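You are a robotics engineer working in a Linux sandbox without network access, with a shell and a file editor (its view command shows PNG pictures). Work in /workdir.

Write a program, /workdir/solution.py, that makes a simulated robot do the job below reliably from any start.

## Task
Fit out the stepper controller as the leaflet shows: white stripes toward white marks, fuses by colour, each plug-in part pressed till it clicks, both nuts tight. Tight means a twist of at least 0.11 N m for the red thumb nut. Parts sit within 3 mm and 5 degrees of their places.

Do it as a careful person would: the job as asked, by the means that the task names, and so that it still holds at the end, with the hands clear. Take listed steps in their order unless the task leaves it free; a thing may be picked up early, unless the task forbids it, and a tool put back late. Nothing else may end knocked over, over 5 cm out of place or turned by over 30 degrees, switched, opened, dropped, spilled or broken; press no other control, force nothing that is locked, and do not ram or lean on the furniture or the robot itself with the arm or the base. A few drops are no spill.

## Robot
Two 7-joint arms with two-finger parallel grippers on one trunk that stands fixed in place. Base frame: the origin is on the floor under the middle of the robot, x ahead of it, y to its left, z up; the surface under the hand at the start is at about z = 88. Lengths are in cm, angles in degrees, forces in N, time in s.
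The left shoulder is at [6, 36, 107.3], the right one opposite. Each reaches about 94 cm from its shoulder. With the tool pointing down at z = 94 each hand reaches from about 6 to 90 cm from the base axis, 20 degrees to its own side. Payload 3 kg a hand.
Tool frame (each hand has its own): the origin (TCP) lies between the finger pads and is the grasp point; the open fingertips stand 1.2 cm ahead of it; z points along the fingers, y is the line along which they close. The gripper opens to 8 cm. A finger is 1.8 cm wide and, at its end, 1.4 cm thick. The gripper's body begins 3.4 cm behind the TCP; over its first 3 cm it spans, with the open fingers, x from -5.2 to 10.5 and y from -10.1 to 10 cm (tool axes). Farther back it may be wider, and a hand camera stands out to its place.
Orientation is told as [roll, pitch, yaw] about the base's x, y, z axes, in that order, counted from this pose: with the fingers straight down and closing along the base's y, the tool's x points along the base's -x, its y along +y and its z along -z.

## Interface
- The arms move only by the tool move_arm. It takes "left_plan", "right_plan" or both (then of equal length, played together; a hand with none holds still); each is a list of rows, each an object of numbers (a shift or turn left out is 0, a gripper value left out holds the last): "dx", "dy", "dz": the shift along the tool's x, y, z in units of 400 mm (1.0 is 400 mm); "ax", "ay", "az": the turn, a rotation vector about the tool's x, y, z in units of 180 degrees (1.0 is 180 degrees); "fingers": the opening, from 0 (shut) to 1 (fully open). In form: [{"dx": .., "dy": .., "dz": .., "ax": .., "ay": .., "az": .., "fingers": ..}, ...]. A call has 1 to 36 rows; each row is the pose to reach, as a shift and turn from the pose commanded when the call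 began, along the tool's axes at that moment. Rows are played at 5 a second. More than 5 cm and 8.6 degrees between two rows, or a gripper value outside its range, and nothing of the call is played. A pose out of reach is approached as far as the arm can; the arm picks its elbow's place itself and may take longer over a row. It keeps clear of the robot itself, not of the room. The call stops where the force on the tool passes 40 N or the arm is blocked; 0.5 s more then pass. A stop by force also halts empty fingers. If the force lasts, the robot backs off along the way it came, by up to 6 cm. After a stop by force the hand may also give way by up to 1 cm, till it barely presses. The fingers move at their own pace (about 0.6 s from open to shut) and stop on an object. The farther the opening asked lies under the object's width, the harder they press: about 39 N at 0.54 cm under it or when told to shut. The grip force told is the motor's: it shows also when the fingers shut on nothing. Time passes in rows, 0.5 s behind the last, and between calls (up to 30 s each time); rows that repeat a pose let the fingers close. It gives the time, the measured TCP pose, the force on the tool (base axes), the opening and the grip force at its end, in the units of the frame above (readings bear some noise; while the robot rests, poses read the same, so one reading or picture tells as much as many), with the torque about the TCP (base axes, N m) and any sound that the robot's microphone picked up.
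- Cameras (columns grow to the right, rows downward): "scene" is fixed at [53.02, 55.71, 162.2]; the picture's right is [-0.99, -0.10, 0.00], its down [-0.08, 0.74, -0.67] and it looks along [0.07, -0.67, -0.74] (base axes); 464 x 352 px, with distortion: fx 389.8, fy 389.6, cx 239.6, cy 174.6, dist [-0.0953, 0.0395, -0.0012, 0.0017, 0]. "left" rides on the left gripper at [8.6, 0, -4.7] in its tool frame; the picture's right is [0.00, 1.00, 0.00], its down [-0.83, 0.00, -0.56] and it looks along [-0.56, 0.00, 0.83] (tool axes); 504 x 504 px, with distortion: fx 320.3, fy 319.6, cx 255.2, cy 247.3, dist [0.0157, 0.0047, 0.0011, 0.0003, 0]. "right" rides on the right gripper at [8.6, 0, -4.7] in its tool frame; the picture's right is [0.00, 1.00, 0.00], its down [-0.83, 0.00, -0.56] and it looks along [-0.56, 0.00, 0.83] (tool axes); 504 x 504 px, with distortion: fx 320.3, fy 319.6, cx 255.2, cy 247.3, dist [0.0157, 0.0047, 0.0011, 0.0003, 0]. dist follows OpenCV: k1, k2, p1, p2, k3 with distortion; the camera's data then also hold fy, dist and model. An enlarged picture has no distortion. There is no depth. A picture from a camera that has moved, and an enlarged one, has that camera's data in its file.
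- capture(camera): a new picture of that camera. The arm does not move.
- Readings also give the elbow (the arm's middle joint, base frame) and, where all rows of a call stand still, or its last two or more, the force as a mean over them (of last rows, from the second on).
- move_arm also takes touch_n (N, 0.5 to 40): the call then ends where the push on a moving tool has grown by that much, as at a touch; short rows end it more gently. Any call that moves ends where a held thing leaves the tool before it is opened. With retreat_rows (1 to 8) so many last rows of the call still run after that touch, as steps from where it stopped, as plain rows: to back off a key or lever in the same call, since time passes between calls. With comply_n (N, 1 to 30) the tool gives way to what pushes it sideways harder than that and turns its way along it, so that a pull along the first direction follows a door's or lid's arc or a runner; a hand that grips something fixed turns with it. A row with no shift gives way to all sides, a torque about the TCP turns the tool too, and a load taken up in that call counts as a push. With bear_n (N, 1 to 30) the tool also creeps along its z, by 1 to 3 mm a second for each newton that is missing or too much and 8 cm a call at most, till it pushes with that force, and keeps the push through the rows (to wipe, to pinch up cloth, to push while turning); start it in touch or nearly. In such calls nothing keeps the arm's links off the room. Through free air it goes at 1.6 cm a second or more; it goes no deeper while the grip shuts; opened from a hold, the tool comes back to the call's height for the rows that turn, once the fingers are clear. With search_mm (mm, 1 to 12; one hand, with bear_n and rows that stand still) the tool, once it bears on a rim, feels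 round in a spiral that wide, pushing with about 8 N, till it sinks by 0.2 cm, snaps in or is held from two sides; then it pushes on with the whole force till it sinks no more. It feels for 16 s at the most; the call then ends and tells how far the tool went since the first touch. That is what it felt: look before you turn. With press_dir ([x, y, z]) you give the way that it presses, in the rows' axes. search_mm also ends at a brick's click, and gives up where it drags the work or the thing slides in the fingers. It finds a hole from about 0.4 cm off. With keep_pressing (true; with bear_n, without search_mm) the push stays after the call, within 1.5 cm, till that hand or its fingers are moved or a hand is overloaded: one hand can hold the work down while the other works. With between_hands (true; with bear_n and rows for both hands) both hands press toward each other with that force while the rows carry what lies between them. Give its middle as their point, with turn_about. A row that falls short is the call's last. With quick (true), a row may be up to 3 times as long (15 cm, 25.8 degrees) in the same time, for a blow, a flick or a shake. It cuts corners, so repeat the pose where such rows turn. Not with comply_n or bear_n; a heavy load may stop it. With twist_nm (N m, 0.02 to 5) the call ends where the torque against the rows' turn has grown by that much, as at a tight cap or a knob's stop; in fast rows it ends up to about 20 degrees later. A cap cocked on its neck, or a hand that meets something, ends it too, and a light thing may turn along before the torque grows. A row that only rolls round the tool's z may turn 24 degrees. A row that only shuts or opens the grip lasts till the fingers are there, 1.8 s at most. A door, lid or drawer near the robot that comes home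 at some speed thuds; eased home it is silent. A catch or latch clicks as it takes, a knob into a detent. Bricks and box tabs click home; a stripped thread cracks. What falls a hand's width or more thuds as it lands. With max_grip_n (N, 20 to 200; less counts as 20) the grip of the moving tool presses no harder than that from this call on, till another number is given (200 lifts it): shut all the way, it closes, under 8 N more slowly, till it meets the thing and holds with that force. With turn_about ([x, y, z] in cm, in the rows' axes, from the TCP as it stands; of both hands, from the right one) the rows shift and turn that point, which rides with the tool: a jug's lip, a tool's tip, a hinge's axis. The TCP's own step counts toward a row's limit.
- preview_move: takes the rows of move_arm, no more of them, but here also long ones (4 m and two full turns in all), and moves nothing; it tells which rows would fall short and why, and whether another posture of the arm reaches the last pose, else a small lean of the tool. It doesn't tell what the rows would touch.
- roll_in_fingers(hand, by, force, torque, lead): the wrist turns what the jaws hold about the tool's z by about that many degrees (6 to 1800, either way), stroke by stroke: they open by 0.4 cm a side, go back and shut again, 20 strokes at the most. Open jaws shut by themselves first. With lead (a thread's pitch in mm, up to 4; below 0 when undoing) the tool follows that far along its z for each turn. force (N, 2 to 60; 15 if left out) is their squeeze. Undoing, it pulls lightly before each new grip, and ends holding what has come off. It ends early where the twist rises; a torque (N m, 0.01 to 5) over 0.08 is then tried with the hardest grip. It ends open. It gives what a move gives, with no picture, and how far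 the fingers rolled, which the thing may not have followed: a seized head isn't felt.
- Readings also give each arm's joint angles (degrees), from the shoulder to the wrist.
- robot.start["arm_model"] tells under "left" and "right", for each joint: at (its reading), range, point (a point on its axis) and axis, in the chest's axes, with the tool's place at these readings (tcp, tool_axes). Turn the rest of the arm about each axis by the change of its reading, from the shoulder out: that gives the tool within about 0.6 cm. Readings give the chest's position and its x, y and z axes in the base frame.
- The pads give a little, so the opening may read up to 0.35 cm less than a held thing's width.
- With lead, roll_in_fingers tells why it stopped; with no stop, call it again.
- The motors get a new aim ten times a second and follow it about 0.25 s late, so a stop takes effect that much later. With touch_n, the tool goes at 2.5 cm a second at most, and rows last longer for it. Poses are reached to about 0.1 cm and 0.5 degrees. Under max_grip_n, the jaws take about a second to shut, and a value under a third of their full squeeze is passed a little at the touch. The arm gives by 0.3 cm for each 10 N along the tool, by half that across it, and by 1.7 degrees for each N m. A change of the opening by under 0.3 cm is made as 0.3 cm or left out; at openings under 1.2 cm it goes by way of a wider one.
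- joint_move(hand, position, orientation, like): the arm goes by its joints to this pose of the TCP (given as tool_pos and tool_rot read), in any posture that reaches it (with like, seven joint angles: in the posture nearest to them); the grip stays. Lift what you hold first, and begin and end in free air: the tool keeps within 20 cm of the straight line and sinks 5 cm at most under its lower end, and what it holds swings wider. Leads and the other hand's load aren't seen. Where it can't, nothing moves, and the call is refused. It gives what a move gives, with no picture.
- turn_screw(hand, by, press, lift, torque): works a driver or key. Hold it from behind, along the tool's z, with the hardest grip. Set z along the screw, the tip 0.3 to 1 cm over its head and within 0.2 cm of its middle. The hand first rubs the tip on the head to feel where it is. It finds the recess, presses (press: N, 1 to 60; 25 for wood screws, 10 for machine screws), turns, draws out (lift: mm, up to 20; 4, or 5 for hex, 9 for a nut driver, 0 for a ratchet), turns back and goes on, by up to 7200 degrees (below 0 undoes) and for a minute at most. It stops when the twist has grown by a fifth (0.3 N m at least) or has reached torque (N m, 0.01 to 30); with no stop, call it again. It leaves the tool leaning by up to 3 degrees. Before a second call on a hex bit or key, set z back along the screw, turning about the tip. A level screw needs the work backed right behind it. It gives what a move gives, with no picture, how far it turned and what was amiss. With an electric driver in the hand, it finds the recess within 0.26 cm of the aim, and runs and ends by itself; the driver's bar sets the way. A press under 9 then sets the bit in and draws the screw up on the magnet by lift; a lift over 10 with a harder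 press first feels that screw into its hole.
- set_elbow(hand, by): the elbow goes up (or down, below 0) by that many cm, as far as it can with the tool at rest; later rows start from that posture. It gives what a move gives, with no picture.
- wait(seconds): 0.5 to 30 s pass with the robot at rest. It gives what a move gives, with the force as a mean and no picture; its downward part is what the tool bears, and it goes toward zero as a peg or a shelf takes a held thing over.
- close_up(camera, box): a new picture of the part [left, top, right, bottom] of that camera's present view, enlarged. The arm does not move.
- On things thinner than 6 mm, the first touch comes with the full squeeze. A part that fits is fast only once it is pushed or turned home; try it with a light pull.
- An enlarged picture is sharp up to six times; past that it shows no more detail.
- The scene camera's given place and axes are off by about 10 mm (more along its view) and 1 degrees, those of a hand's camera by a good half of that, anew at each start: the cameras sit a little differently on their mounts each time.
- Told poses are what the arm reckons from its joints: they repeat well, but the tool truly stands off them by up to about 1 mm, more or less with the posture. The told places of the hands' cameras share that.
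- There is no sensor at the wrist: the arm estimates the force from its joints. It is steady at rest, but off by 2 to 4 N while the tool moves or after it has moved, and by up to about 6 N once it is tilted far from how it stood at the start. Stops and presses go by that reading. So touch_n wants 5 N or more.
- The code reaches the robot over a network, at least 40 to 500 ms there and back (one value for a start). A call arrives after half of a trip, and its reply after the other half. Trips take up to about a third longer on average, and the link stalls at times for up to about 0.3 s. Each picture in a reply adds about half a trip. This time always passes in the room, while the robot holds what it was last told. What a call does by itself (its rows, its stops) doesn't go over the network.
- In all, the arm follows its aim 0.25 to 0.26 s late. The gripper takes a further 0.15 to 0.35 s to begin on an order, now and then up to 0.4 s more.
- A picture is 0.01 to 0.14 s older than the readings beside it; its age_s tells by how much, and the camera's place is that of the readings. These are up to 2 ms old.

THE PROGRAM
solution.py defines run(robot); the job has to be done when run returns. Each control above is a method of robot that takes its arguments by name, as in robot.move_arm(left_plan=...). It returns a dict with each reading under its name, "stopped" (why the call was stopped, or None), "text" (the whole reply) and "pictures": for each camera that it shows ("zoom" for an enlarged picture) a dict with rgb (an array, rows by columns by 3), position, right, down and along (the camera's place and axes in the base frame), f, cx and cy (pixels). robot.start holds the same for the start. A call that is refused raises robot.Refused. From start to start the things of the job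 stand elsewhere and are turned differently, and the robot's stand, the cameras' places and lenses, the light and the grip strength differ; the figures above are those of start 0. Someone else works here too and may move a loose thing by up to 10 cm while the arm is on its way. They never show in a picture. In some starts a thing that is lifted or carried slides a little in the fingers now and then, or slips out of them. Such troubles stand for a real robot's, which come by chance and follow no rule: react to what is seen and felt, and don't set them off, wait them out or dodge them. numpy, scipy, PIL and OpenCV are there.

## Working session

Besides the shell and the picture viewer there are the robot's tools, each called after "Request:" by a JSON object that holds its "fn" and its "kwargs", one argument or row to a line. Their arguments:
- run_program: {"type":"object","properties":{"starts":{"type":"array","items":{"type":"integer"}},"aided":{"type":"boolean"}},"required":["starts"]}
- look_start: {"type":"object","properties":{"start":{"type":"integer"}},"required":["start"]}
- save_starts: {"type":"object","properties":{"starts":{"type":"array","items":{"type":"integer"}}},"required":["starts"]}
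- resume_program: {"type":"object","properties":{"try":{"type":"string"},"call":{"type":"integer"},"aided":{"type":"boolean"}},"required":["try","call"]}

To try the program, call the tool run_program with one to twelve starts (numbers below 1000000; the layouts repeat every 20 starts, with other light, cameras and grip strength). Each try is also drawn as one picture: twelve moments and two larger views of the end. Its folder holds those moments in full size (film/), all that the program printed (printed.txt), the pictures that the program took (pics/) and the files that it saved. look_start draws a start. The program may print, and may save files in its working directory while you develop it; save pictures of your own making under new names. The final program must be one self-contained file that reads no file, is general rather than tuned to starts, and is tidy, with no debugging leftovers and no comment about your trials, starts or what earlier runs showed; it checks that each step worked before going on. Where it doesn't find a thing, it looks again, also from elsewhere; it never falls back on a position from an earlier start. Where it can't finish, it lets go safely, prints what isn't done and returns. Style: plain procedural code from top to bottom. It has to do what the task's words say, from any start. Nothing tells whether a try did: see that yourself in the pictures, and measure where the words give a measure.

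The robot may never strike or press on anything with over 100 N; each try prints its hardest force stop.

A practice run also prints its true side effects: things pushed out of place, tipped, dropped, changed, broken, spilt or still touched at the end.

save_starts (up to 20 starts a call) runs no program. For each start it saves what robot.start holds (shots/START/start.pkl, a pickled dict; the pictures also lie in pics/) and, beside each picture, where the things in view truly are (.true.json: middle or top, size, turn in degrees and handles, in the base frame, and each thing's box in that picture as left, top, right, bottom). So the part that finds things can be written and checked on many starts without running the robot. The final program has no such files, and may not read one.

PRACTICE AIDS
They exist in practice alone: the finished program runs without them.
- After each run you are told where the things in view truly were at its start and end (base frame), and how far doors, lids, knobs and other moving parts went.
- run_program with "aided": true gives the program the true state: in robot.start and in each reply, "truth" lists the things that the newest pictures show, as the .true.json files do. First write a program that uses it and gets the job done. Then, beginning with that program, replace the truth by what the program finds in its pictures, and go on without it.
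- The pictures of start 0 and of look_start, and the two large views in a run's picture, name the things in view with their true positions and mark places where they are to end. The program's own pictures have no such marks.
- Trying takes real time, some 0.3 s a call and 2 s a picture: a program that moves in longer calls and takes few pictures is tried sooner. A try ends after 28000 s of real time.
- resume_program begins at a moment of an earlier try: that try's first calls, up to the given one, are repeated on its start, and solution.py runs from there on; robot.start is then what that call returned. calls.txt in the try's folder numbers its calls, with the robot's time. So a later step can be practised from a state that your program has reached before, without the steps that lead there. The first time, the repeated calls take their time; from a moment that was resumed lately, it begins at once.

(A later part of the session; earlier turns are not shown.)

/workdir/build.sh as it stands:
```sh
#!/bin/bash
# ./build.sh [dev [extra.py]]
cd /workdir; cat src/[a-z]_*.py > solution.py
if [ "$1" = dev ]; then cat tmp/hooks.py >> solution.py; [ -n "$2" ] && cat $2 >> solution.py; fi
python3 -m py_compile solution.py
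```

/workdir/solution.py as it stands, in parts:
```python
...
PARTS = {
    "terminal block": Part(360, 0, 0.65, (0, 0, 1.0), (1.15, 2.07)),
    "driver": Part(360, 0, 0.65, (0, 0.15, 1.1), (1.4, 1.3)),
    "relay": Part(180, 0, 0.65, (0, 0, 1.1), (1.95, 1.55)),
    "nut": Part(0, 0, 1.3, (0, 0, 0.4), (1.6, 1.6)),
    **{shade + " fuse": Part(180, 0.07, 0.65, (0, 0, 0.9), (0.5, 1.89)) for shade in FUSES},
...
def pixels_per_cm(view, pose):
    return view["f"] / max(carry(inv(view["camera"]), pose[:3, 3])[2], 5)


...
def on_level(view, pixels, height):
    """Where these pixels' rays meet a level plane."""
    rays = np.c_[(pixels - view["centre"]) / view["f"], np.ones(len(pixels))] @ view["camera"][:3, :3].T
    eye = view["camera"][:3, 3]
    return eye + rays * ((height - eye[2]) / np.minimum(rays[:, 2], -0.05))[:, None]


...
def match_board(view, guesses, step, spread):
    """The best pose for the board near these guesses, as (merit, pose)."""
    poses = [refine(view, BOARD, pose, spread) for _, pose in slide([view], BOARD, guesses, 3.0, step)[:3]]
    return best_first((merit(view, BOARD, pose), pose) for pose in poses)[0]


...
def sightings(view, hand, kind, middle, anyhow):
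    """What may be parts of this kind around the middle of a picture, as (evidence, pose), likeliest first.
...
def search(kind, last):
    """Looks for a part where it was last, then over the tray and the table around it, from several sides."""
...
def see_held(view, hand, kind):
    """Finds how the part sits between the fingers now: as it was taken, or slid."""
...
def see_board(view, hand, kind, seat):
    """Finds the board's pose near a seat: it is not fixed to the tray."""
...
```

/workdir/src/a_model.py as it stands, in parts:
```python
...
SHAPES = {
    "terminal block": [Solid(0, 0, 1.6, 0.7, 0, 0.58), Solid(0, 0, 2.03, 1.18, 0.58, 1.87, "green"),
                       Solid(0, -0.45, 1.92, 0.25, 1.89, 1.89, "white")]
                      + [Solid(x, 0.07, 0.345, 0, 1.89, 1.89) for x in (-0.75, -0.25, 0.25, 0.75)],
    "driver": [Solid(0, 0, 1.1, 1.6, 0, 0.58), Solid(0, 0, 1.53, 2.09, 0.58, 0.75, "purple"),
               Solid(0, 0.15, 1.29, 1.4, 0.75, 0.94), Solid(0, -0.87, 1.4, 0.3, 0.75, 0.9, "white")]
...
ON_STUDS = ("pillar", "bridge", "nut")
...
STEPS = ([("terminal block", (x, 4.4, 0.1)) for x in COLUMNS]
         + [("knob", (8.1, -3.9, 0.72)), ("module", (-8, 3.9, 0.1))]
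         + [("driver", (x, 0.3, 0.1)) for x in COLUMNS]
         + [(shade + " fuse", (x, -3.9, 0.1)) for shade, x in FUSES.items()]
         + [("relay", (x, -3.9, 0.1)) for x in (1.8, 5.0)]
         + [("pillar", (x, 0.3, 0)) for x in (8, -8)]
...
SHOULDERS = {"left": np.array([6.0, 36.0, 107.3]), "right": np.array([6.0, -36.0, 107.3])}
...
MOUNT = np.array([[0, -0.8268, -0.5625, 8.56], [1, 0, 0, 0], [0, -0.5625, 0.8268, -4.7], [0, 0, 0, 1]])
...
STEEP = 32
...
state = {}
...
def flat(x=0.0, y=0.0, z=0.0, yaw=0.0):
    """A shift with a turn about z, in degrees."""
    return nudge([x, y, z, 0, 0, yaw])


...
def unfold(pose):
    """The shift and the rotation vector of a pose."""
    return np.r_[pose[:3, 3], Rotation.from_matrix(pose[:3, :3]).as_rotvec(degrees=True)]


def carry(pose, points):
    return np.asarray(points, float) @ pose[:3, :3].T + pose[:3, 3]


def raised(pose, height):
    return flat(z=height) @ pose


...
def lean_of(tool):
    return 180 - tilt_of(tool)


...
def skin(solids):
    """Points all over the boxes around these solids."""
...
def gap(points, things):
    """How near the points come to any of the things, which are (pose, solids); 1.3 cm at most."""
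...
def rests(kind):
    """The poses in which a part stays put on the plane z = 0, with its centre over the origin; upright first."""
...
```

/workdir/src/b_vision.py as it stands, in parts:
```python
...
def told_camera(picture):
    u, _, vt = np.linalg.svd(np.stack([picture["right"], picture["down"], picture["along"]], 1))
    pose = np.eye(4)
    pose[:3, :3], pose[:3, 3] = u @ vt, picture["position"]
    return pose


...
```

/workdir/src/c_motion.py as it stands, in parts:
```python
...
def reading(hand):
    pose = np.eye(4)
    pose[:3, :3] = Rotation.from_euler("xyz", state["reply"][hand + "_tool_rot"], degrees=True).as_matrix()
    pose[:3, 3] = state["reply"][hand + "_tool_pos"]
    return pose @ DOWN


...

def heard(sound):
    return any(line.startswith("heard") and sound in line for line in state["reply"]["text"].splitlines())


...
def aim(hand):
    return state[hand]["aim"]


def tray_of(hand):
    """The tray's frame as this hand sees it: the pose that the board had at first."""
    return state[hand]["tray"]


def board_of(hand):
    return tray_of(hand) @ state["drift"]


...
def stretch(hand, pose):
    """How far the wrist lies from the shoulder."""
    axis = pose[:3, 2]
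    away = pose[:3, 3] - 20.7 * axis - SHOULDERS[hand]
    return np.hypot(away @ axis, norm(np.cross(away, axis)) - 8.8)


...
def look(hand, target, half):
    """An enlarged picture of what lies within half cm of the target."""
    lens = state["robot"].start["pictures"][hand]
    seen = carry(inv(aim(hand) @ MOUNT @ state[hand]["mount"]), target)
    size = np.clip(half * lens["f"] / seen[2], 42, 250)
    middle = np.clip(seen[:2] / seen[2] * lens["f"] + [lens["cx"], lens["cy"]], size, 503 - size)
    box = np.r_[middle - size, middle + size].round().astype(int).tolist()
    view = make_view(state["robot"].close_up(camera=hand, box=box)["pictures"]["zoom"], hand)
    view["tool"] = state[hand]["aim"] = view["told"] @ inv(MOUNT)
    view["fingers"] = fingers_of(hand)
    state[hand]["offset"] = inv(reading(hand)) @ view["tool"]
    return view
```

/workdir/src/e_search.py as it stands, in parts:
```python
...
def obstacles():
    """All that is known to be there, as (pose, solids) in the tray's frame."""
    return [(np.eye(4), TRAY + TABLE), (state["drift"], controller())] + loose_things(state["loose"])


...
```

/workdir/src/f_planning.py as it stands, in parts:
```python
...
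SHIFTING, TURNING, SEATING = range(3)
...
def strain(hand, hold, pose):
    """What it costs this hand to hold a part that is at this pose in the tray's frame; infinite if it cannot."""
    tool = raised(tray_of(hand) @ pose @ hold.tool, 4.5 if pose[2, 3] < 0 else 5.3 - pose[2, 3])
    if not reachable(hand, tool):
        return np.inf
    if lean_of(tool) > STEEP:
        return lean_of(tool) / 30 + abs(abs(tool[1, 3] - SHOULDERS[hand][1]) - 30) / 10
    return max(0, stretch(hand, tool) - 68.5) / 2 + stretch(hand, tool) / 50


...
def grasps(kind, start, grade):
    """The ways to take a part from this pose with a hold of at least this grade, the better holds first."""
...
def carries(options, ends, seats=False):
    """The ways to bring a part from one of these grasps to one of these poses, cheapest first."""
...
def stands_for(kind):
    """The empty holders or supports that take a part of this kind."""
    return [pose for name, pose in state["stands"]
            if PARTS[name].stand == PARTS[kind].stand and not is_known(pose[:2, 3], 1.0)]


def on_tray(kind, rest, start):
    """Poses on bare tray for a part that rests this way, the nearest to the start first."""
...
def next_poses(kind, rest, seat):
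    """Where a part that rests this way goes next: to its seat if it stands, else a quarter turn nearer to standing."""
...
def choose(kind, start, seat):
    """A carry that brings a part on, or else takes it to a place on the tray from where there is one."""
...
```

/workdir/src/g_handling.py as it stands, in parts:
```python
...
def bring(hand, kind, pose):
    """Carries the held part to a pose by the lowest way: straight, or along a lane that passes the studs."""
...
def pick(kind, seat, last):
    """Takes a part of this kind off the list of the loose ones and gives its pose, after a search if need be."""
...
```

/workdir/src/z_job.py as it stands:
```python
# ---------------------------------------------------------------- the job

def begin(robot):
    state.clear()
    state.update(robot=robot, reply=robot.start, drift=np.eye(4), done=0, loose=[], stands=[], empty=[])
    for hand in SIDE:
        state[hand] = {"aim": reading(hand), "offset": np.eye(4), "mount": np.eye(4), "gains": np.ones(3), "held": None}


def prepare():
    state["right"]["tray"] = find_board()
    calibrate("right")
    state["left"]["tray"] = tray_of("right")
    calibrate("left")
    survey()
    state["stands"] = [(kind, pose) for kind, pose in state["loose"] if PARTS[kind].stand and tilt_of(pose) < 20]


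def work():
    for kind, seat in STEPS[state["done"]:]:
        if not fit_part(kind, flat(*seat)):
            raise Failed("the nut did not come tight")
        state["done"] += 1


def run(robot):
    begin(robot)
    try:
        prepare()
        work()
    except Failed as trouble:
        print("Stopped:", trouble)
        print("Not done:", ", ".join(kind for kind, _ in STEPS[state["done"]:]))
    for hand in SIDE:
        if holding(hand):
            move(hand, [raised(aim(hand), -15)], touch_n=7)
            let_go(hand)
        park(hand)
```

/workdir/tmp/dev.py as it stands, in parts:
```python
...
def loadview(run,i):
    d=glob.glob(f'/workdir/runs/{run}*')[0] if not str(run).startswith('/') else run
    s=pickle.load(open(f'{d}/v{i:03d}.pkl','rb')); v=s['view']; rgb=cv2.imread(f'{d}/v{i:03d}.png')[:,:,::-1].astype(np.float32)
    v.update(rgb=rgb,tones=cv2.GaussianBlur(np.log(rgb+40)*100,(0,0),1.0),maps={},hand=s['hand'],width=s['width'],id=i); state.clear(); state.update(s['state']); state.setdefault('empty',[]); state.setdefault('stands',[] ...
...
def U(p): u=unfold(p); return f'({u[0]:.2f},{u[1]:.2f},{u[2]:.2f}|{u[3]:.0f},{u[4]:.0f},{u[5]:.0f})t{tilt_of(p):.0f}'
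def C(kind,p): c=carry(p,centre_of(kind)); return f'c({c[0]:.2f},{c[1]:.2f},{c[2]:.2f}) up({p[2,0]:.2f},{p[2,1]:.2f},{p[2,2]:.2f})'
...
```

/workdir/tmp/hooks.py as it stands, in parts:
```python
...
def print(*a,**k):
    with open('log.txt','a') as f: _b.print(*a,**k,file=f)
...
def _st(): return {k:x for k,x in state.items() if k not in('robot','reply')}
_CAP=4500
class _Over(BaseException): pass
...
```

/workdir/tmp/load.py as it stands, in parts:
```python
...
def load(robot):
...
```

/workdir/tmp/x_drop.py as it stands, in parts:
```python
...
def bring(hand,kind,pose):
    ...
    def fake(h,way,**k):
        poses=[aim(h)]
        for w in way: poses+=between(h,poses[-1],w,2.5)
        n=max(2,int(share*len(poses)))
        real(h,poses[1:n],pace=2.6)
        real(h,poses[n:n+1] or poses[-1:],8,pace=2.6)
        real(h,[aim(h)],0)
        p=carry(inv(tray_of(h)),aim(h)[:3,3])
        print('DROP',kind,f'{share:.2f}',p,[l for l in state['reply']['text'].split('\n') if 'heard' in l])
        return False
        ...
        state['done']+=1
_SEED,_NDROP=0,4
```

```bash
cd /workdir; cat > tmp/q2.py <<'E'
exec(open('/workdir/tmp/dev.py').read())
for d in sorted(glob.glob('/workdir/runs/0[12][278]_*')):
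    o={'left':[],'right':[]}; st=None
    for f in sorted(glob.glob(d+'/v0[0-5]*.pkl')):
        s=pickle.load(open(f,'rb')); st=s['state']
        if 'offset' in st[s['hand']]: o[s['hand']].append(unfold(st[s['hand']]['offset'])[:3])
    if o['left']: print(d[-11:],*[f"{h[0]} {np.mean(o[h],0).round(2)} sd {np.std(o[h],0).round(2)} mz {st[h]['mount'][2,3]:.2f} z {st[h]['tray'][2,3]:.2f} |" for h in o])
E
python3 tmp/q2.py; cat runs/023_start61/printed.txt | head -3 | cut -c1-300; ls runs/022_start61/pics | head -5; cat start0/pics/000_right.json
```

```text
017_start21 l [0.09 0.07 0.06] sd [0.08 0.09 0.02] mz 0.44 z 94.17 | r [-0.01  0.02 -0.01] sd [0.02 0.04 0.02] mz 0.67 z 94.26 |
017_start25 l [ 0.04 -0.09  0.06] sd [0.1  0.07 0.02] mz 0.30 z 94.25 | r [ 0.02  0.04 -0.  ] sd [0.03 0.02 0.02] mz 0.76 z 94.22 |
017_start26 l [-0.04 -0.07  0.06] sd [0.09 0.07 0.03] mz -0.42 z 94.16 | r [ 0.05  0.02 -0.01] sd [0.02 0.04 0.01] mz -0.33 z 94.24 |
017_start27 l [-0.07 -0.02  0.07] sd [0.07 0.09 0.02] mz 0.48 z 94.12 | r [ 0.05 -0.02 -0.  ] sd [0.02 0.04 0.01] mz -0.90 z 94.26 |
017_start28 l [ 0.06 -0.07  0.05] sd [0.08 0.08 0.02] mz -1.39 z 94.18 | r [ 0.02  0.03 -0.01] sd [0.04 0.02 0.01] mz -0.91 z 94.29 |
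017_start29 l [-0.   -0.05  0.03] sd [0.07 0.04 0.02] mz -0.55 z 94.14 | r [ 0.04  0.03 -0.01] sd [0.02 0.02 0.02] mz 0.64 z 94.27 |
017_start30 l [-0.02  0.05  0.02] sd [0.05 0.07 0.02] mz 0.99 z 94.22 | r [ 0.03 -0.03 -0.02] sd [0.03 0.02 0.02] mz -0.77 z 94.30 |
017_start32 l [-0.06 -0.05  0.06] sd [0.08 0.08 0.01] mz 0.56 z 94.11 | r [ 0.06 -0.   -0.01] sd [0.02 0.04 0.02] mz -0.20 z 94.27 |
018_start33 l [-0.05  0.03  0.04] sd [0.05 0.08 0.02] mz -0.95 z 94.18 | r [ 0.05 -0.01 -0.02] sd [0.03 0.03 0.02] mz 1.26 z 94.20 |
018_start34 l [-0.    0.07  0.05] sd [0.08 0.07 0.02] mz 0.86 z 94.14 | r [ 0.02 -0.04 -0.01] sd [0.04 0.02 0.01] mz -0.53 z 94.24 |
018_start35 l [-0.   -0.09  0.05] sd [0.09 0.05 0.02] mz -0.14 z 94.16 | r [ 0.05  0.   -0.01] sd [0.02 0.03 0.01] mz -1.35 z 94.26 |
018_start36 l [-0.01  0.08  0.03] sd [0.06 0.06 0.02] mz 0.44 z 94.31 | r [ 0.02 -0.01 -0.01] sd [0.04 0.02 0.01] mz 0.44 z 94.23 |
018_start37 l [ 0.08 -0.01  0.03] sd [0.04 0.08 0.02] mz 0.65 z 94.20 | r [ 0.02  0.04 -0.01] sd [0.03 0.03 0.02] mz -0.77 z 94.19 |
018_start38 l [ 0.07 -0.07  0.06] sd [0.08 0.09 0.02] mz -0.10 z 94.18 | r [ 0.01  0.03 -0.  ] sd [0.03 0.02 0.02] mz 0.46 z 94.28 |
018_start39 l [0.09 0.03 0.05] sd [0.07 0.07 0.02] mz 0.45 z 94.23 | r [-0.01 -0.01 -0.01] sd [0.02 0.04 0.02] mz 1.22 z 94.27 |
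018_start40 l [0.07 0.05 0.05] sd [0.08 0.08 0.01] mz -0.32 z 94.06 | r [-0.01  0.05 -0.01] sd [0.02 0.03 0.01] mz 0.41 z 94.30 |
018_start42 l [0.07 0.05 0.03] sd [0.06 0.06 0.02] mz -0.43 z 94.15 | r [-0.01 -0.01 -0.02] sd [0.02 0.03 0.01] mz 0.14 z 94.20 |
018_start43 l [-0.1  -0.01  0.1 ] sd [0.05 0.1  0.02] mz -1.48 z 94.22 | r [ 0.04 -0.03 -0.01] sd [0.04 0.03 0.02] mz 0.07 z 94.30 |
018_start44 l [0.02 0.09 0.05] sd [0.07 0.06 0.02] mz 0.11 z 94.14 | r [ 0.01 -0.03  0.  ] sd [0.03 0.02 0.02] mz 1.36 z 94.30 |
018_start51 l [-0.04 -0.01  0.04] sd [0.06 0.07 0.02] mz -0.53 z 94.23 | r [ 0.05  0.   -0.02] sd [0.02 0.03 0.02] mz 0.11 z 94.30 |
022_start60 l [-0.   -0.06  0.04] sd [0.08 0.04 0.02] mz -0.61 z 94.21 | r [ 0.04  0.03 -0.01] sd [0.02 0.03 0.02] mz -0.63 z 94.32 |
022_start61 l [ 0.04 -0.02  0.12] sd [0.05 0.1  0.02] mz -0.25 z 94.09 | r [-0.21 -0.04  0.37] sd [0.02 0.03 0.01] mz -1.87 z 94.23 |
022_start62 l [-0.07 -0.    0.04] sd [0.04 0.1  0.02] mz 0.16 z 94.18 | r [ 0.04 -0.03 -0.02] sd [0.04 0.02 0.02] mz -0.42 z 94.33 |
022_start63 l [0.1  0.02 0.05] sd [0.04 0.09 0.02] mz 0.04 z 94.13 | r [ 0.02  0.04 -0.01] sd [0.03 0.02 0.01] mz -0.19 z 94.23 |
022_start64 l [ 0.05 -0.08  0.05] sd [0.07 0.02 0.02] mz -0.08 z 94.06 | r [ 0.06 -0.01 -0.02] sd [0.02 0.03 0.01] mz -0.07 z 94.20 |
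022_start65 l [0.05 0.06 0.02] sd [0.07 0.05 0.02] mz -0.41 z 94.20 | r [-0.01  0.   -0.03] sd [0.02 0.03 0.02] mz -0.23 z 94.23 |
022_start66 l [-0.05  0.04  0.06] sd [0.09 0.08 0.01] mz 1.27 z 94.16 | r [ 0.02 -0.05 -0.01] sd [0.04 0.02 0.01] mz 0.09 z 94.24 |
022_start67 l [ 0.08 -0.03  0.03] sd [0.05 0.08 0.03] mz -1.02 z 94.24 | r [ 0.02  0.01 -0.01] sd [0.02 0.02 0.02] mz 0.40 z 94.21 |
{'left': [], 'right': []} ['at', 'range', 'point', 'axis', 'slides', 'tcp', 'tool_axes']
every row is in reach
r 62.5 -4 down 0.0 0.1 [25, 28, 12, 85, -6, 68, -141] 
000_left.json
000_left.png
000_right.json
000_right.png
000_scene.json
{"position": [45.13, -34.07, 127.78], "right": [-0.0001, 1.0, 0.0004], "down": [0.8266, -0.0, 0.5629], "along": [0.5629, 0.0004, -0.8266], "f": 320.3, "cx": 255.2, "cy": 247.3, "fy": 319.6, "dist": [0.0157, 0.0047, 0.0011, 0.0003, 0], "model": "radial", "age_s": 0.082}
```

```bash
cd /workdir
python3 - <<'E'
def rep(a,b):
    global s
    assert s.count(a)>=1,(s.count(a),a)
    s=s.replace(a,b)
p='src/c_motion.py'; s=open(p).read()
rep('carry(inv(aim(hand) @ MOUNT @ state[hand]["mount"]), target)','carry(inv(aim(hand) @ state[hand]["lens"] @ state[hand]["mount"]), target)')
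rep('view["told"] @ inv(MOUNT)','view["told"] @ inv(state[hand]["lens"])')
rep('''    lens = state["robot"].start["pictures"][hand]
''','''    whole = state["robot"].start["pictures"][hand]
''')
rep('lens["f"]','whole["f"]'); rep('lens["cx"], lens["cy"]','whole["cx"], whole["cy"]')
rep('''def heard(sound):''','''def told_mount(hand):
    """The camera's pose on the hand as the robot tells it; it may stand further along its axis than drawn."""
    told = inv(reading(hand)) @ told_camera(state["reply"]["pictures"][hand])
    return MOUNT @ flat(z=(told[2, 3] - MOUNT[2, 3]) / MOUNT[2, 2])


def heard(sound):''')
open(p,'w').write(s)
p='src/z_job.py'; s=open(p).read()
rep('''        state[hand] = {"aim": reading(hand), "offset": np.eye(4), "mount": np.eye(4), "gains": np.ones(3), "held": None}''','''        state[hand] = {"aim": reading(hand), "offset": np.eye(4), "lens": told_mount(hand), "mount": np.eye(4),
                       "gains": np.ones(3), "held": None}''')
open(p,'w').write(s)
E
cat > tmp/route_test.py <<'E'
exec(open('/workdir/tmp/dev.py').read())
import re
for run in sys.argv[1:]:
    d=glob.glob(f'/workdir/runs/{run}*')[0]
    cs=sorted(glob.glob(d+'/c*.pkl'),key=lambda f:int(re.findall(r'c(\d+)\.pkl',f)[0]))
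    state.clear(); state.update(pickle.load(open(cs[0],'rb'))); print(run,tray_of('left')[:3,3])
    def move(hand,way,**k):
        P=carry(inv(tray_of(hand)),[w[:3,3] for w in way]); hi=P[:,2].argmax()
        x8=P[np.argmin(abs(abs(P[:,0])-8))]
        print(f'{len(way)} rows; at|x|=8: y{x8[1]:.1f} z{x8[2]:.1f}; top {P[:-2,2].max():.1f}',end=' '); return True
    for n,(kind,seat) in enumerate(STEPS):
        seat=flat(*seat); state['done']=n; t=time.time()
        p=choose(kind,pick(kind,seat,None),seat); h=p.hand
        state[h]['aim']=tray_of(h)@p.start@p.hold.tool; state[h]['held']=inv(p.hold.tool); state['reply']={h+'_gripper_width':p.hold.width}
        print(kind[:6],h[0],p.start[:2,3].round(0),'->',seat[:2,3],'seats' if p.seats else 'SHIFT',end=' ')
        bring(h,kind,raised(board_of(h)@p.end,(5.2 if kind in ON_STUDS else 3)-seat[2,3])); print(f'{time.time()-t:.1f}s')
E
python3 tmp/route_test.py 022_start61 022_start63
```

```text
022_start61 [69.094 -0.893 94.089]
termin l [-13.   0.] -> [5.1 4.4] seats 20 rows; at|x|=8: y4.4 z4.0; top 4.0 3.1s
termin l [-18.   0.] -> [1.7 4.4] seats 19 rows; at|x|=8: y4.4 z3.8; top 3.8 2.5s
termin l [-23.   0.] -> [-1.7  4.4] seats 22 rows; at|x|=8: y4.4 z3.8; top 3.8 3.1s
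termin l [-27.   0.] -> [-5.1  4.4] seats 19 rows; at|x|=8: y4.4 z3.8; top 3.8 2.4s
knob r [27. -5.] -> [ 8.1 -3.9] seats 15 rows; at|x|=8: y-3.9 z4.8; top 4.2 3.2s
module l [-27.   6.] -> [-8.   3.9] seats 15 rows; at|x|=8: y4.1 z5.3; top 4.6 2.5s
driver r [-13.  -5.] -> [5.1 0.3] seats 21 rows; at|x|=8: y-3.9 z3.8; top 3.8 2.5s
driver l [-18.  -5.] -> [1.7 0.3] seats 26 rows; at|x|=8: y-3.9 z3.8; top 3.8 2.8s
driver l [-23.  -5.] -> [-1.7  0.3] seats 20 rows; at|x|=8: y-3.9 z3.8; top 3.8 2.4s
driver l [-27.  -5.] -> [-5.1  0.3] seats 22 rows; at|x|=8: y-3.9 z3.8; top 3.8 3.2s
red fu r [18. -5.] -> [-7.4 -3.9] seats 22 rows; at|x|=8: y-3.9 z5.1; top 5.1 4.4s
blue f r [23. -5.] -> [-4.4 -3.9] seats 22 rows; at|x|=8: y-3.9 z5.1; top 5.1 4.3s
yellow r [13. -5.] -> [-1.4 -3.9] seats 17 rows; at|x|=8: y-3.9 z5.1; top 5.1 3.6s
relay r [13. -0.] -> [ 1.8 -3.9] seats 15 rows; at|x|=8: y-3.9 z5.4; top 5.4 2.9s
relay r [18. -0.] -> [ 5.  -3.9] seats 14 rows; at|x|=8: y-3.9 z5.3; top 5.3 2.3s
pillar r [23.  5.] -> [8.  0.3] seats 14 rows; at|x|=8: y0.3 z8.2; top 8.2 3.8s
pillar l [-23.   5.] -> [-8.   0.3] seats 14 rows; at|x|=8: y0.3 z8.2; top 8.2 3.8s
bridge r [ 0. 11.] -> [0.  0.3] seats 11 rows; at|x|=8: y10.8 z1.5; top 7.1 2.2s
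nut r [23. -0.] -> [-8.   0.3] seats 22 rows; at|x|=8: y0.3 z6.8; top 6.8 3.6s
nut r [27. -0.] -> [8.  0.3] seats 16 rows; at|x|=8: y0.3 z6.8; top 6.8 2.7s
022_start63 [62.529  5.365 94.134]
termin l [-13.  -0.] -> [5.1 4.4] seats 20 rows; at|x|=8: y4.4 z3.8; top 3.8 2.7s
termin l [-18.  -0.] -> [1.7 4.4] seats 19 rows; at|x|=8: y4.4 z3.8; top 3.8 2.8s
termin l [-23.  -0.] -> [-1.7  4.4] seats 22 rows; at|x|=8: y4.4 z3.8; top 3.8 3.3s
termin l [-27.  -0.] -> [-5.1  4.4] seats 19 rows; at|x|=8: y4.4 z3.8; top 3.8 2.5s
knob r [27. -5.] -> [ 8.1 -3.9] seats 15 rows; at|x|=8: y-3.9 z4.8; top 4.2 4.5s
module l [-27.   5.] -> [-8.   3.9] seats 15 rows; at|x|=8: y4.1 z5.3; top 4.6 3.3s
driver l [-13.  -5.] -> [5.1 0.3] seats 22 rows; at|x|=8: y-3.9 z3.8; top 3.8 3.2s
driver l [-18.  -5.] -> [1.7 0.3] seats 26 rows; at|x|=8: y-3.9 z3.8; top 3.8 3.0s
driver l [-23.  -5.] -> [-1.7  0.3] seats 20 rows; at|x|=8: y-3.9 z3.8; top 3.8 3.1s
driver l [-27.  -5.] -> [-5.1  0.3] seats 22 rows; at|x|=8: y-3.9 z3.8; top 3.8 3.1s
red fu r [18. -5.] -> [-7.4 -3.9] seats 22 rows; at|x|=8: y-3.9 z5.1; top 5.1 4.0s
blue f r [23. -5.] -> [-4.4 -3.9] seats 22 rows; at|x|=8: y-3.9 z5.1; top 5.1 4.5s
yellow r [13. -5.] -> [-1.4 -3.9] seats 17 rows; at|x|=8: y-3.9 z5.1; top 5.1 3.4s
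relay r [13. -0.] -> [ 1.8 -3.9] seats 15 rows; at|x|=8: y-3.9 z5.4; top 5.4 2.9s
relay r [18. -0.] -> [ 5.  -3.9] seats 14 rows; at|x|=8: y-3.9 z5.3; top 5.3 3.6s
pillar r [23.  5.] -> [8.  0.3] seats 14 rows; at|x|=8: y0.3 z8.2; top 8.2 3.4s
pillar l [-23.   5.] -> [-8.   0.3] seats 14 rows; at|x|=8: y0.3 z8.2; top 8.2 3.8s
bridge l [ 0. 11.] -> [0.  0.3] seats 11 rows; at|x|=8: y0.3 z7.0; top 7.0 3.8s
nut r [23. -0.] -> [-8.   0.3] seats 22 rows; at|x|=8: y0.3 z6.8; top 6.8 3.2s
nut r [27. -0.] -> [8.  0.3] seats 16 rows; at|x|=8: y0.3 z6.8; top 6.8 2.5s
```

```bash
cd /workdir; python3 tmp/blk.py 700 022_start63 022_start66 022_start61 022_start64| grep -A3 "DROP" | grep -v "Trying\|^--" | cut -c1-130 | head -50
cat > tmp/board_test.py <<'E'
exec(open('/workdir/tmp/dev.py').read())
import re
rng=np.random.default_rng(int(sys.argv[1])); run=sys.argv[2]
d=glob.glob(f'/workdir/runs/{run}*')[0]
cs=sorted(glob.glob(d+'/c*.pkl'),key=lambda f:int(re.findall(r'c(\d+)\.pkl',f)[0]))
def show(p): return f'{p.hand[0]} g{p.hold.grade} sp{p.hold.spare} L{lean_of(p.start@p.hold.tool):.0f}>{lean_of(p.end@p.hold.tool):.0f}'
for n in map(int,sys.argv[3:]):
    kind,seat=STEPS[n]; seat=flat(*seat); out=[]
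    for trial in range(6):
        state.clear(); state.update(pickle.load(open(cs[n],'rb'))); state['done']=n
        k=[k for k,(nm,_) in enumerate(state['loose']) if nm==kind][0]; state['loose'].pop(k)
        while True:
            R=rests(kind); rest=R[rng.integers(1,len(R))]
            start=flat(rng.uniform(-9,9),rng.uniform(-5,5),0,rng.uniform(0,360))@rest
            up=next((z for z in (0,.35,.7) if gap(carry(raised(start,z+.02),skin(SHAPES[kind])),obstacles())>0),None)
            if up is not None: start=raised(start,up); break
        t=time.time()
        try: r=show(choose(kind,start,seat))
        except Failed: r='FAILED '+C(kind,start)
        out.append(f'{r} {time.time()-t:.0f}s')
    print(kind[:8],' | '.join(out),flush=True)
E
export OMP_NUM_THREADS=1; timeout 500 python3 tmp/board_test.py 1 022_start60 2 8 11 & timeout 500 python3 tmp/board_test.py 2 022_start60 14 16 19 ; wait
```

```text
  DROP terminal block 0.32 [-10.8    0.65   7.54] []
  [v027] m terminal block 0.57 (-24.2,0.0,-3.1|66,-73,-73)t90
  m terminal block 0.56 (-19.1,-0.8,-3.1|73,-65,-64)t91
  DROP terminal block 0.49 [-18.43   1.8    1.85] []
  [v054] m terminal block 0.59 (-24.2,0.0,-3.1|67,-73,-73)t90
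  m terminal block 0.61 (-18.4,1.6,-3.7|-0,-0,3)
  DROP driver 0.94 [-1.67  0.37  5.3 ] []
  [v066] m driver 0.56 (-2.5,0.2,0.8|4,-100,-3)t101
  plan left g 0 w2.25 from (-2.5,0.2,0.8|4,-100,-3)t101 L0 to (-14.2,1.4,-2.9|-0,-95,-0)t95 L8
  DROP relay 0.28 [16.7  -0.54  1.95] []
  [v408] m relay 0.66 (16.4,1.7,-2.7|0,-126,-127)t90
  plan right g 1 w1.51 from (16.4,1.7,-2.7|0,-126,-127)t90 L0 to (-4.6,-6.0,0.0|-0,-0,-179) L90
  DROP terminal block 0.75 [-5.89  3.51  6.4 ] []
  ..[v046] m terminal block 0.52 (-6.6,1.8,0.6|-87,24,-24)t90
  Not done: no hand can bring the terminal block to its place
  DROP terminal block 0.90 [-6.58  4.12  4.6 ] []
  [v048] m terminal block 0.37 (-6.5,1.5,0.5|21,110,122)t84
  Not done: no hand can bring the terminal block to its place
  DROP driver 0.75 [-9.54 -0.68  7.5 ] ['heard: thud']
  ..[v125] Not done: no driver was found
== pillar [-8.   0.3] call 357 t=4833
  DROP pillar 0.62 [-14.14   2.17   4.3 ] []
  [v139] m pillar 0.46 (-27.6,-6.5,-3.0|-66,69,71)t88
  plan left g 1 w1.40 from (-27.6,-6.5,-3.0|-66,69,71)t88 L2 to (-4.4,-5.5,0.0|0,0,90) L88
  DROP terminal block 0.53 [-4.98  2.03  6.89] []
  [v027] m terminal block 0.70 (-4.8,2.0,0.0|0,0,-0)
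  plan right g 2 w1.15 from (-4.8,2.0,0.0|0,0,-0) L0 to (5.1,4.4,0.1|0,0,0) L0
  DROP driver 0.92 [5.12 0.51 5.3 ] []
  ..[v043] m driver 0.47 (5.9,0.9,0.8|4,97,4)t98
  plan right g 0 w2.33 from (5.9,0.9,0.8|4,97,4)t98 L0 to (14.2,5.4,-2.9|0,95,0)t95 L6
  DROP red fuse 0.42 [ 9.21 -4.69  5.12] []
  ..[v608] m red fuse 0.65 (12.7,1.6,-3.5|39,97,100)t87
  plan right g 1 w1.81 from (12.7,1.6,-3.5|39,97,100)t87 L17 to (18.0,-4.8,-3.6|-0,-0,-179) L70
  DROP blue fuse 0.32 [16.72 -4.79  1.75] []
  m blue fuse 0.31 (8.9,-3.1,0.2|68,68,74)t88
  m blue fuse 0.39 (10.0,-5.7,0.2|-5,122,130)t86
  DROP terminal block 0.80 [-4.75  3.74  5.18] []
  [v033] m terminal block 0.61 (-2.0,2.7,0.6|-58,-85,83)t91
  Not done: no hand can bring the terminal block to its place
  DROP driver 0.27 [-11.99  -4.13   3.8 ] []
  ..[v043] m driver 0.61 (-13.1,-5.0,-3.7|0,-0,0)
  plan right g 2 w1.40 from (-13.1,-5.0,-3.7|0,-0,0) L0 to (5.0,0.2,0.1|0,0,-0) L0
  DROP relay 0.60 [10.29 -2.53  6.4 ] []
  [v061] m relay 0.67 (18.1,-2.1,-2.9|-117,11,123)t87
  plan right g 0 w2.71 from (18.1,-2.1,-2.9|-117,11,123)t87 L0 to (17.3,1.5,-3.0|0,90,0)t90 L3
  DROP pillar 0.28 [21.43  4.46  2.65] []
  [v069] m pillar 0.33 (14.0,-5.9,-3.0|128,-5,-121)t93
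  m pillar 0.35 (15.9,-5.9,-3.0|127,0,-125)t91
terminal l g1 sp1.2 L0>90 1s | l g1 sp1.2 L9>81 17s | l g1 sp1.2 L0>90 1s | l g1 sp1.2 L0>90 1s | l g1 sp1.2 L0>90 18s | r g1 sp1.2 L0>90 1s
driver l g0 sp1.2 L0>0 14s | r g0 sp0.5 L0>0 14s | l g1 sp1.2 L0>67 1s | r g0 sp1.2 L0>0 29s | l g1 sp1.2 L0>95 1s | l g0 sp1.2 L0>0 8s
relay l g0 sp1.2 L0>0 26s | r g0 sp1.2 L0>0 32s | r g0 sp1.2 L0>0 22s | l g1 sp1.2 L17>73 15s | r g1 sp1.2 L0>90 16s | r g0 sp1.2 L0>0 21s
pillar r g0 sp1.2 L0>0 58s | r g0 sp0.5 L0>30 55s | l g0 sp1.2 L0>0 60s | l g0 sp1.2 L0>0 46s | FAILED c(2.07,-2.17,0.70) up(-1.00,0.00,0.00) 41s | r g1 sp1.2 L0>90 39s
```

```bash
cd /workdir; python3 - <<'E'
p='src/f_planning.py'; s=open(p).read()
a='''    if lean_of(tool) > STEEP:
        return lean_of(tool) / 30 + abs(abs(tool[1, 3] - SHOULDERS[hand][1]) - 30) / 10
    return max(0, stretch(hand, tool) - 68.5) / 2 + stretch(hand, tool) / 50
'''
b='''    if lean_of(tool) > STEEP:
        return lean_of(tool) / 30 + abs(abs(tool[1, 3] - SHOULDERS[hand][1]) - 30) / 10
    return lean_of(tool) / 60 + max(0, stretch(hand, tool) - 68.5) / 2 + stretch(hand, tool) / 50
'''
assert a in s; open(p,'w').write(s.replace(a,b))
E
cat > tmp/q2.py <<'E'
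exec(open('/workdir/tmp/dev.py').read())
import re
d=glob.glob(f'/workdir/runs/022_start60')[0]
cs=sorted(glob.glob(d+'/c*.pkl'),key=lambda f:int(re.findall(r'c(\d+)\.pkl',f)[0]))
n=11; kind,seat=STEPS[n]; seat=flat(*seat)
state.clear(); state.update(pickle.load(open(cs[n],'rb'))); state['done']=n
k=[k for k,(nm,_) in enumerate(state['loose']) if nm==kind][0]; state['loose'].pop(k)
print([U(r) for r in rests(kind)], [U(s) for s in stands_for(kind)])
for rest in rests(kind)[1:]:
    ends=next_poses(kind,rest,seat); t=time.time(); ok=[]
    P=on_tray(kind,rest,flat(0,0,0))
    for place in P[:48]:
        p=next(carries(grasps(kind,place,TURNING),ends),None)
        if p: ok.append(f'{place[0,3]:.0f},{place[1,3]:.0f} L{lean_of(p.start@p.hold.tool):.0f}>{lean_of(p.end@p.hold.tool):.0f}')
    print(U(rest),len(ends),len(P),ok,f'{time.time()-t:.0f}s')
E
timeout 500 python3 tmp/q2.py
```

```text
['(0.00,0.00,0.07|0,0,0)t0', '(-1.15,0.00,0.90|0,90,0)t90', '(-0.00,0.00,1.80|0,180,0)t180', '(-1.15,0.00,0.25|69,69,69)t90'] ['(18.06,-4.54,-3.68|0,-0,0)t0', '(22.57,-4.55,-3.67|0,0,-0)t0']
(-1.15,0.00,0.90|0,90,0)t90 4 96 [] 42s
(-0.00,0.00,1.80|0,180,0)t180 6 98 ['-15,2 L0>90', '-15,1 L9>81', '-15,2 L0>90', '-15,2 L9>81', '-15,-2 L0>90', '-15,-2 L9>81', '-15,-2 L0>90', '-15,-2 L9>81', '15,-2 L0>90', '15,-2 L0>90', '-15,6 L0>90', '-15,6 L17>73', '-15,6 L0>90', '-15,6 L17>73', '15,6 L0>90', '15,6 L17>73', '15,6 L0>90', '15,6 L17>73', '-15,10 L0>90', '-15,10 L0>90', '-15,10 L0>90', '-15,10 L0>90', '15,10 L0>90', '15,10 L0>90', '15,10 L0>90', '15,10 L0>90', '-18,2 L0>90', '-18,1 L9>81', '-18,2 L0>90', '-18,2 L9>81', '-18,-2 L0>90', '-18,-2 L9>81', '-18,-2 L0>90', '-18,-2 L9>81', '18,-2 L17>73', '18,-2 L17>73', '-18,6 L0>90', '-18,6 L17>73', '-18,6 L0>90', '-18,6 L17>73', '18,6 L0>90',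 '18,6 L9>81', '18,6 L0>90', '18,6 L9>81', '-18,10 L0>90', '-18,10 L0>90', '-18,10 L0>90', '-18,10 L0>90'] 88s
(-1.15,0.00,0.25|69,69,69)t90 4 87 ['-14,1 L17>73', '-14,-2 L17>73', '-15,4 L17>73', '-14,6 L9>81', '14,6 L9>81', '15,4 L17>73', '-15,8 L9>81', '-14,10 L17>73', '-15,11 L17>73', '14,10 L17>73', '15,8 L9>81', '15,11 L9>81', '-17,1 L17>73', '-17,-2 L17>73', '-18,4 L17>73', '-17,6 L17>73', '17,6 L17>73', '18,4 L9>81', '-18,8 L9>81', '-17,10 L17>73', '-18,11 L9>81', '17,10 L17>73', '18,8 L9>81', '18,11 L9>81'] 44s
```

```bash
cd /workdir; sed -i 's/real(h,poses\[n:n+1\] or poses\[-1:\],8,pace=2.6)/real(h,poses[n:n+1] or poses[-1:],opening(h)+0.9,pace=2.6)/' tmp/x_drop.py; sed -i 's/^_SEED,_NDROP=0,4/_SEED,_NDROP=1,4/' tmp/x_drop.py; sed -i 's/^_CAP=4500/_CAP=5000/' tmp/hooks.py; rm -f tmp/NOROLL; ./build.sh dev tmp/x_drop.py && python3 - <<'E'
import subprocess
print(subprocess.run('python3 -m pyflakes /workdir/solution.py',shell=True,capture_output=True,text=True))
E
grep -n "blockers" solution.py | head -20
```

```text
CompletedProcess(args='python3 -m pyflakes /workdir/solution.py', returncode=1, stdout='', stderr='
python3.13: No module named pyflakes\n')
257:            "tones": cv2.GaussianBlur(np.log(rgb + 40) * 100, (0, 0), 1.0), "maps": {}, "blockers": []}
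262:    return {**view, "blockers": [view["fingers"], *things]}
302:    for place, others in [(pose, solids), *view["blockers"]]:
446:    shares = [len(outline(view, solids, pose, 0.15)[0]) / (len(outline({**view, "blockers": []}, solids, pose, 0.15)[0]) + 1)
```

```bash
cd /workdir; cat > tmp/q2.py <<'E'
exec(open('/workdir/tmp/dev.py').read())
import re,ast,builtins
# undefined-name check
src=open('/workdir/solution.py').read(); tree=ast.parse(src)
defined=set(dir(builtins))
for n in ast.walk(tree):
    if isinstance(n,(ast.FunctionDef,ast.ClassDef)): defined.add(n.name)
    elif isinstance(n,ast.Name) and isinstance(n.ctx,ast.Store): defined.add(n.id)
    elif isinstance(n,ast.arg): defined.add(n.arg)
    elif isinstance(n,ast.alias): defined.add((n.asname or n.name).split('.')[0])
    elif isinstance(n,ast.ExceptHandler) and n.name: defined.add(n.name)
print('undefined',{n.id for n in ast.walk(tree) if isinstance(n,ast.Name) and n.id not in defined})
# regression on saved views
run='022_start63'
v=loadview(run,2); h=v['hand']; b=tray_of(h); t=time.time()
sc,p=match_board(v,[raised(b,r)@flat(yaw=y) for r in(-.75,0,.75) for y in (-1.5,0,1.5)],.15,[0.15,0.15,0.3,0.6,0.6,0.7]); print(sc,U(inv(b)@p),time.time()-t)
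for i in (14,15,19,23):
    v=loadview(run,i); h=v['hand']; state['loose']=[]
    mid=carry(inv(tray_of(h)),on_level(v,v['size'][None]/2,tray_of(h)[2,3]-2.75))[0,:2]; t=time.time()
    print(i,mid,[(k,round(s,2),U(p)) for k in PARTS if (k=='bridge')==(pixels_per_cm(v,tray_of(h)@flat(*mid,-3))<25) for s,p in sightings(v,h,k,mid,False) if s>.3],round(time.time()-t))
txt=open(glob.glob(f'/workdir/runs/{run}')[0]+'/log.txt').read()
for blk in txt.split('== ')[1:][::3]:
    m=re.search(r'\[v(\d+)\] held.*',blk)
    if not m: continue
    kind=blk.split(' [')[0]; v=loadview(run,int(m[1])); h=v['hand']; e=state[h]['held']; seat=flat(*STEPS[state['done']][1]); t=time.time()
    see_held(v,h,kind); p=see_board(v,h,kind,seat); print(m[0][:150]); print('    ',U(state[h]['held']@inv(e)),U(inv(tray_of(h))@p),round(time.time()-t,1))
E
python3 tmp/q2.py
```

```text
undefined set()
0.5366284589932758 (-0.20,-0.14,-0.03|0,-0,-0)t1 2.5411739349365234
14 [0.085 3.174] [('bridge', np.float64(0.57), '(0.01,11.04,-2.95|0,-0,0)t0')] 33
15 [-4.745 -1.482] [] 5
19 [14.478 -1.492] [('relay', np.float64(0.72), '(13.41,-0.08,-3.74|0,0,-0)t0'), ('relay', np.float64(0.64), '(18.02,-0.07,-3.75|0,-0,0)t0'), ('red fuse', np.float64(0.69), '(18.05,-4.68,-3.68|0,0,0)t0'), ('yellow fuse', np.float64(0.74), '(13.44,-4.68,-3.67|0,-0,1)t0')] 10
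23 [-24.023  -1.48 ] [('terminal block', np.float64(0.65), '(-22.64,-0.13,-3.75|-0,0,90)t0'), ('terminal block', np.float64(0.64), '(-27.23,-0.12,-3.75|0,0,-1)t0'), ('driver', np.float64(0.56), '(-22.63,-4.72,-3.75|0,0,-0)t0'), ('driver', np.float64(0.51), '(-27.22,-4.73,-3.75|0,0,-90)t0')] 21
[v027] held 0.44 (0.01,0.04,0.00|-0.1,-0.0,0.4) 0.46 (0.03,0.04,-0.01|-0.3,-0.1,0.3)  board 0.68 (-0.00,0.01,0.00|-0.0,-0.0,0.0)
     (-0.02,0.04,-0.00|0,-0,-0)t0 (-0.00,0.01,0.00|-0,-0,0)t0 1.1
[v054] held 0.66 (0.02,0.03,0.02|0.0,0.0,-0.1) 0.77 (0.14,0.02,-0.14|0.0,-0.6,-0.1)  board 0.69 (-0.04,-0.06,-0.01|-0.0,0.0,0.5)
     (-0.02,0.03,-0.02|-0,0,0)t0 (-0.04,-0.06,-0.01|-0,0,1)t0 1.4
[v131] held 0.34 (-0.02,-0.01,-0.01|-0.0,0.0,-0.0) 0.35 (-0.03,-0.01,-0.00|-0.0,1.9,-0.1)  board 0.45 (-0.06,-0.05,0.04|0.1,0.1,0.3)
     (0.02,-0.01,0.01|0,0,0)t0 (-0.06,-0.05,0.04|0,0,0)t0 1.2
[v137] held 0.54 (-0.01,-0.00,0.01|-0.1,0.0,-0.0) 0.59 (-0.11,-0.01,0.07|-0.3,0.1,0.0)  board 0.55 (-0.05,-0.05,0.07|-0.1,0.1,0.5)
     (0.01,-0.00,-0.01|0,0,0)t0 (-0.05,-0.05,0.07|-0,0,0)t0 1.8
[v151] held 0.73 (-0.00,0.00,-0.02|-0.0,0.0,0.0) 0.75 (0.13,0.01,-0.12|0.0,-0.4,-0.0)  board 0.24 (-0.05,-0.04,0.01|0.0,0.0,0.6)
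     (0.01,0.00,0.02|-0,0,0)t0 (-0.05,-0.04,0.02|0,0,1)t0 1.3
```

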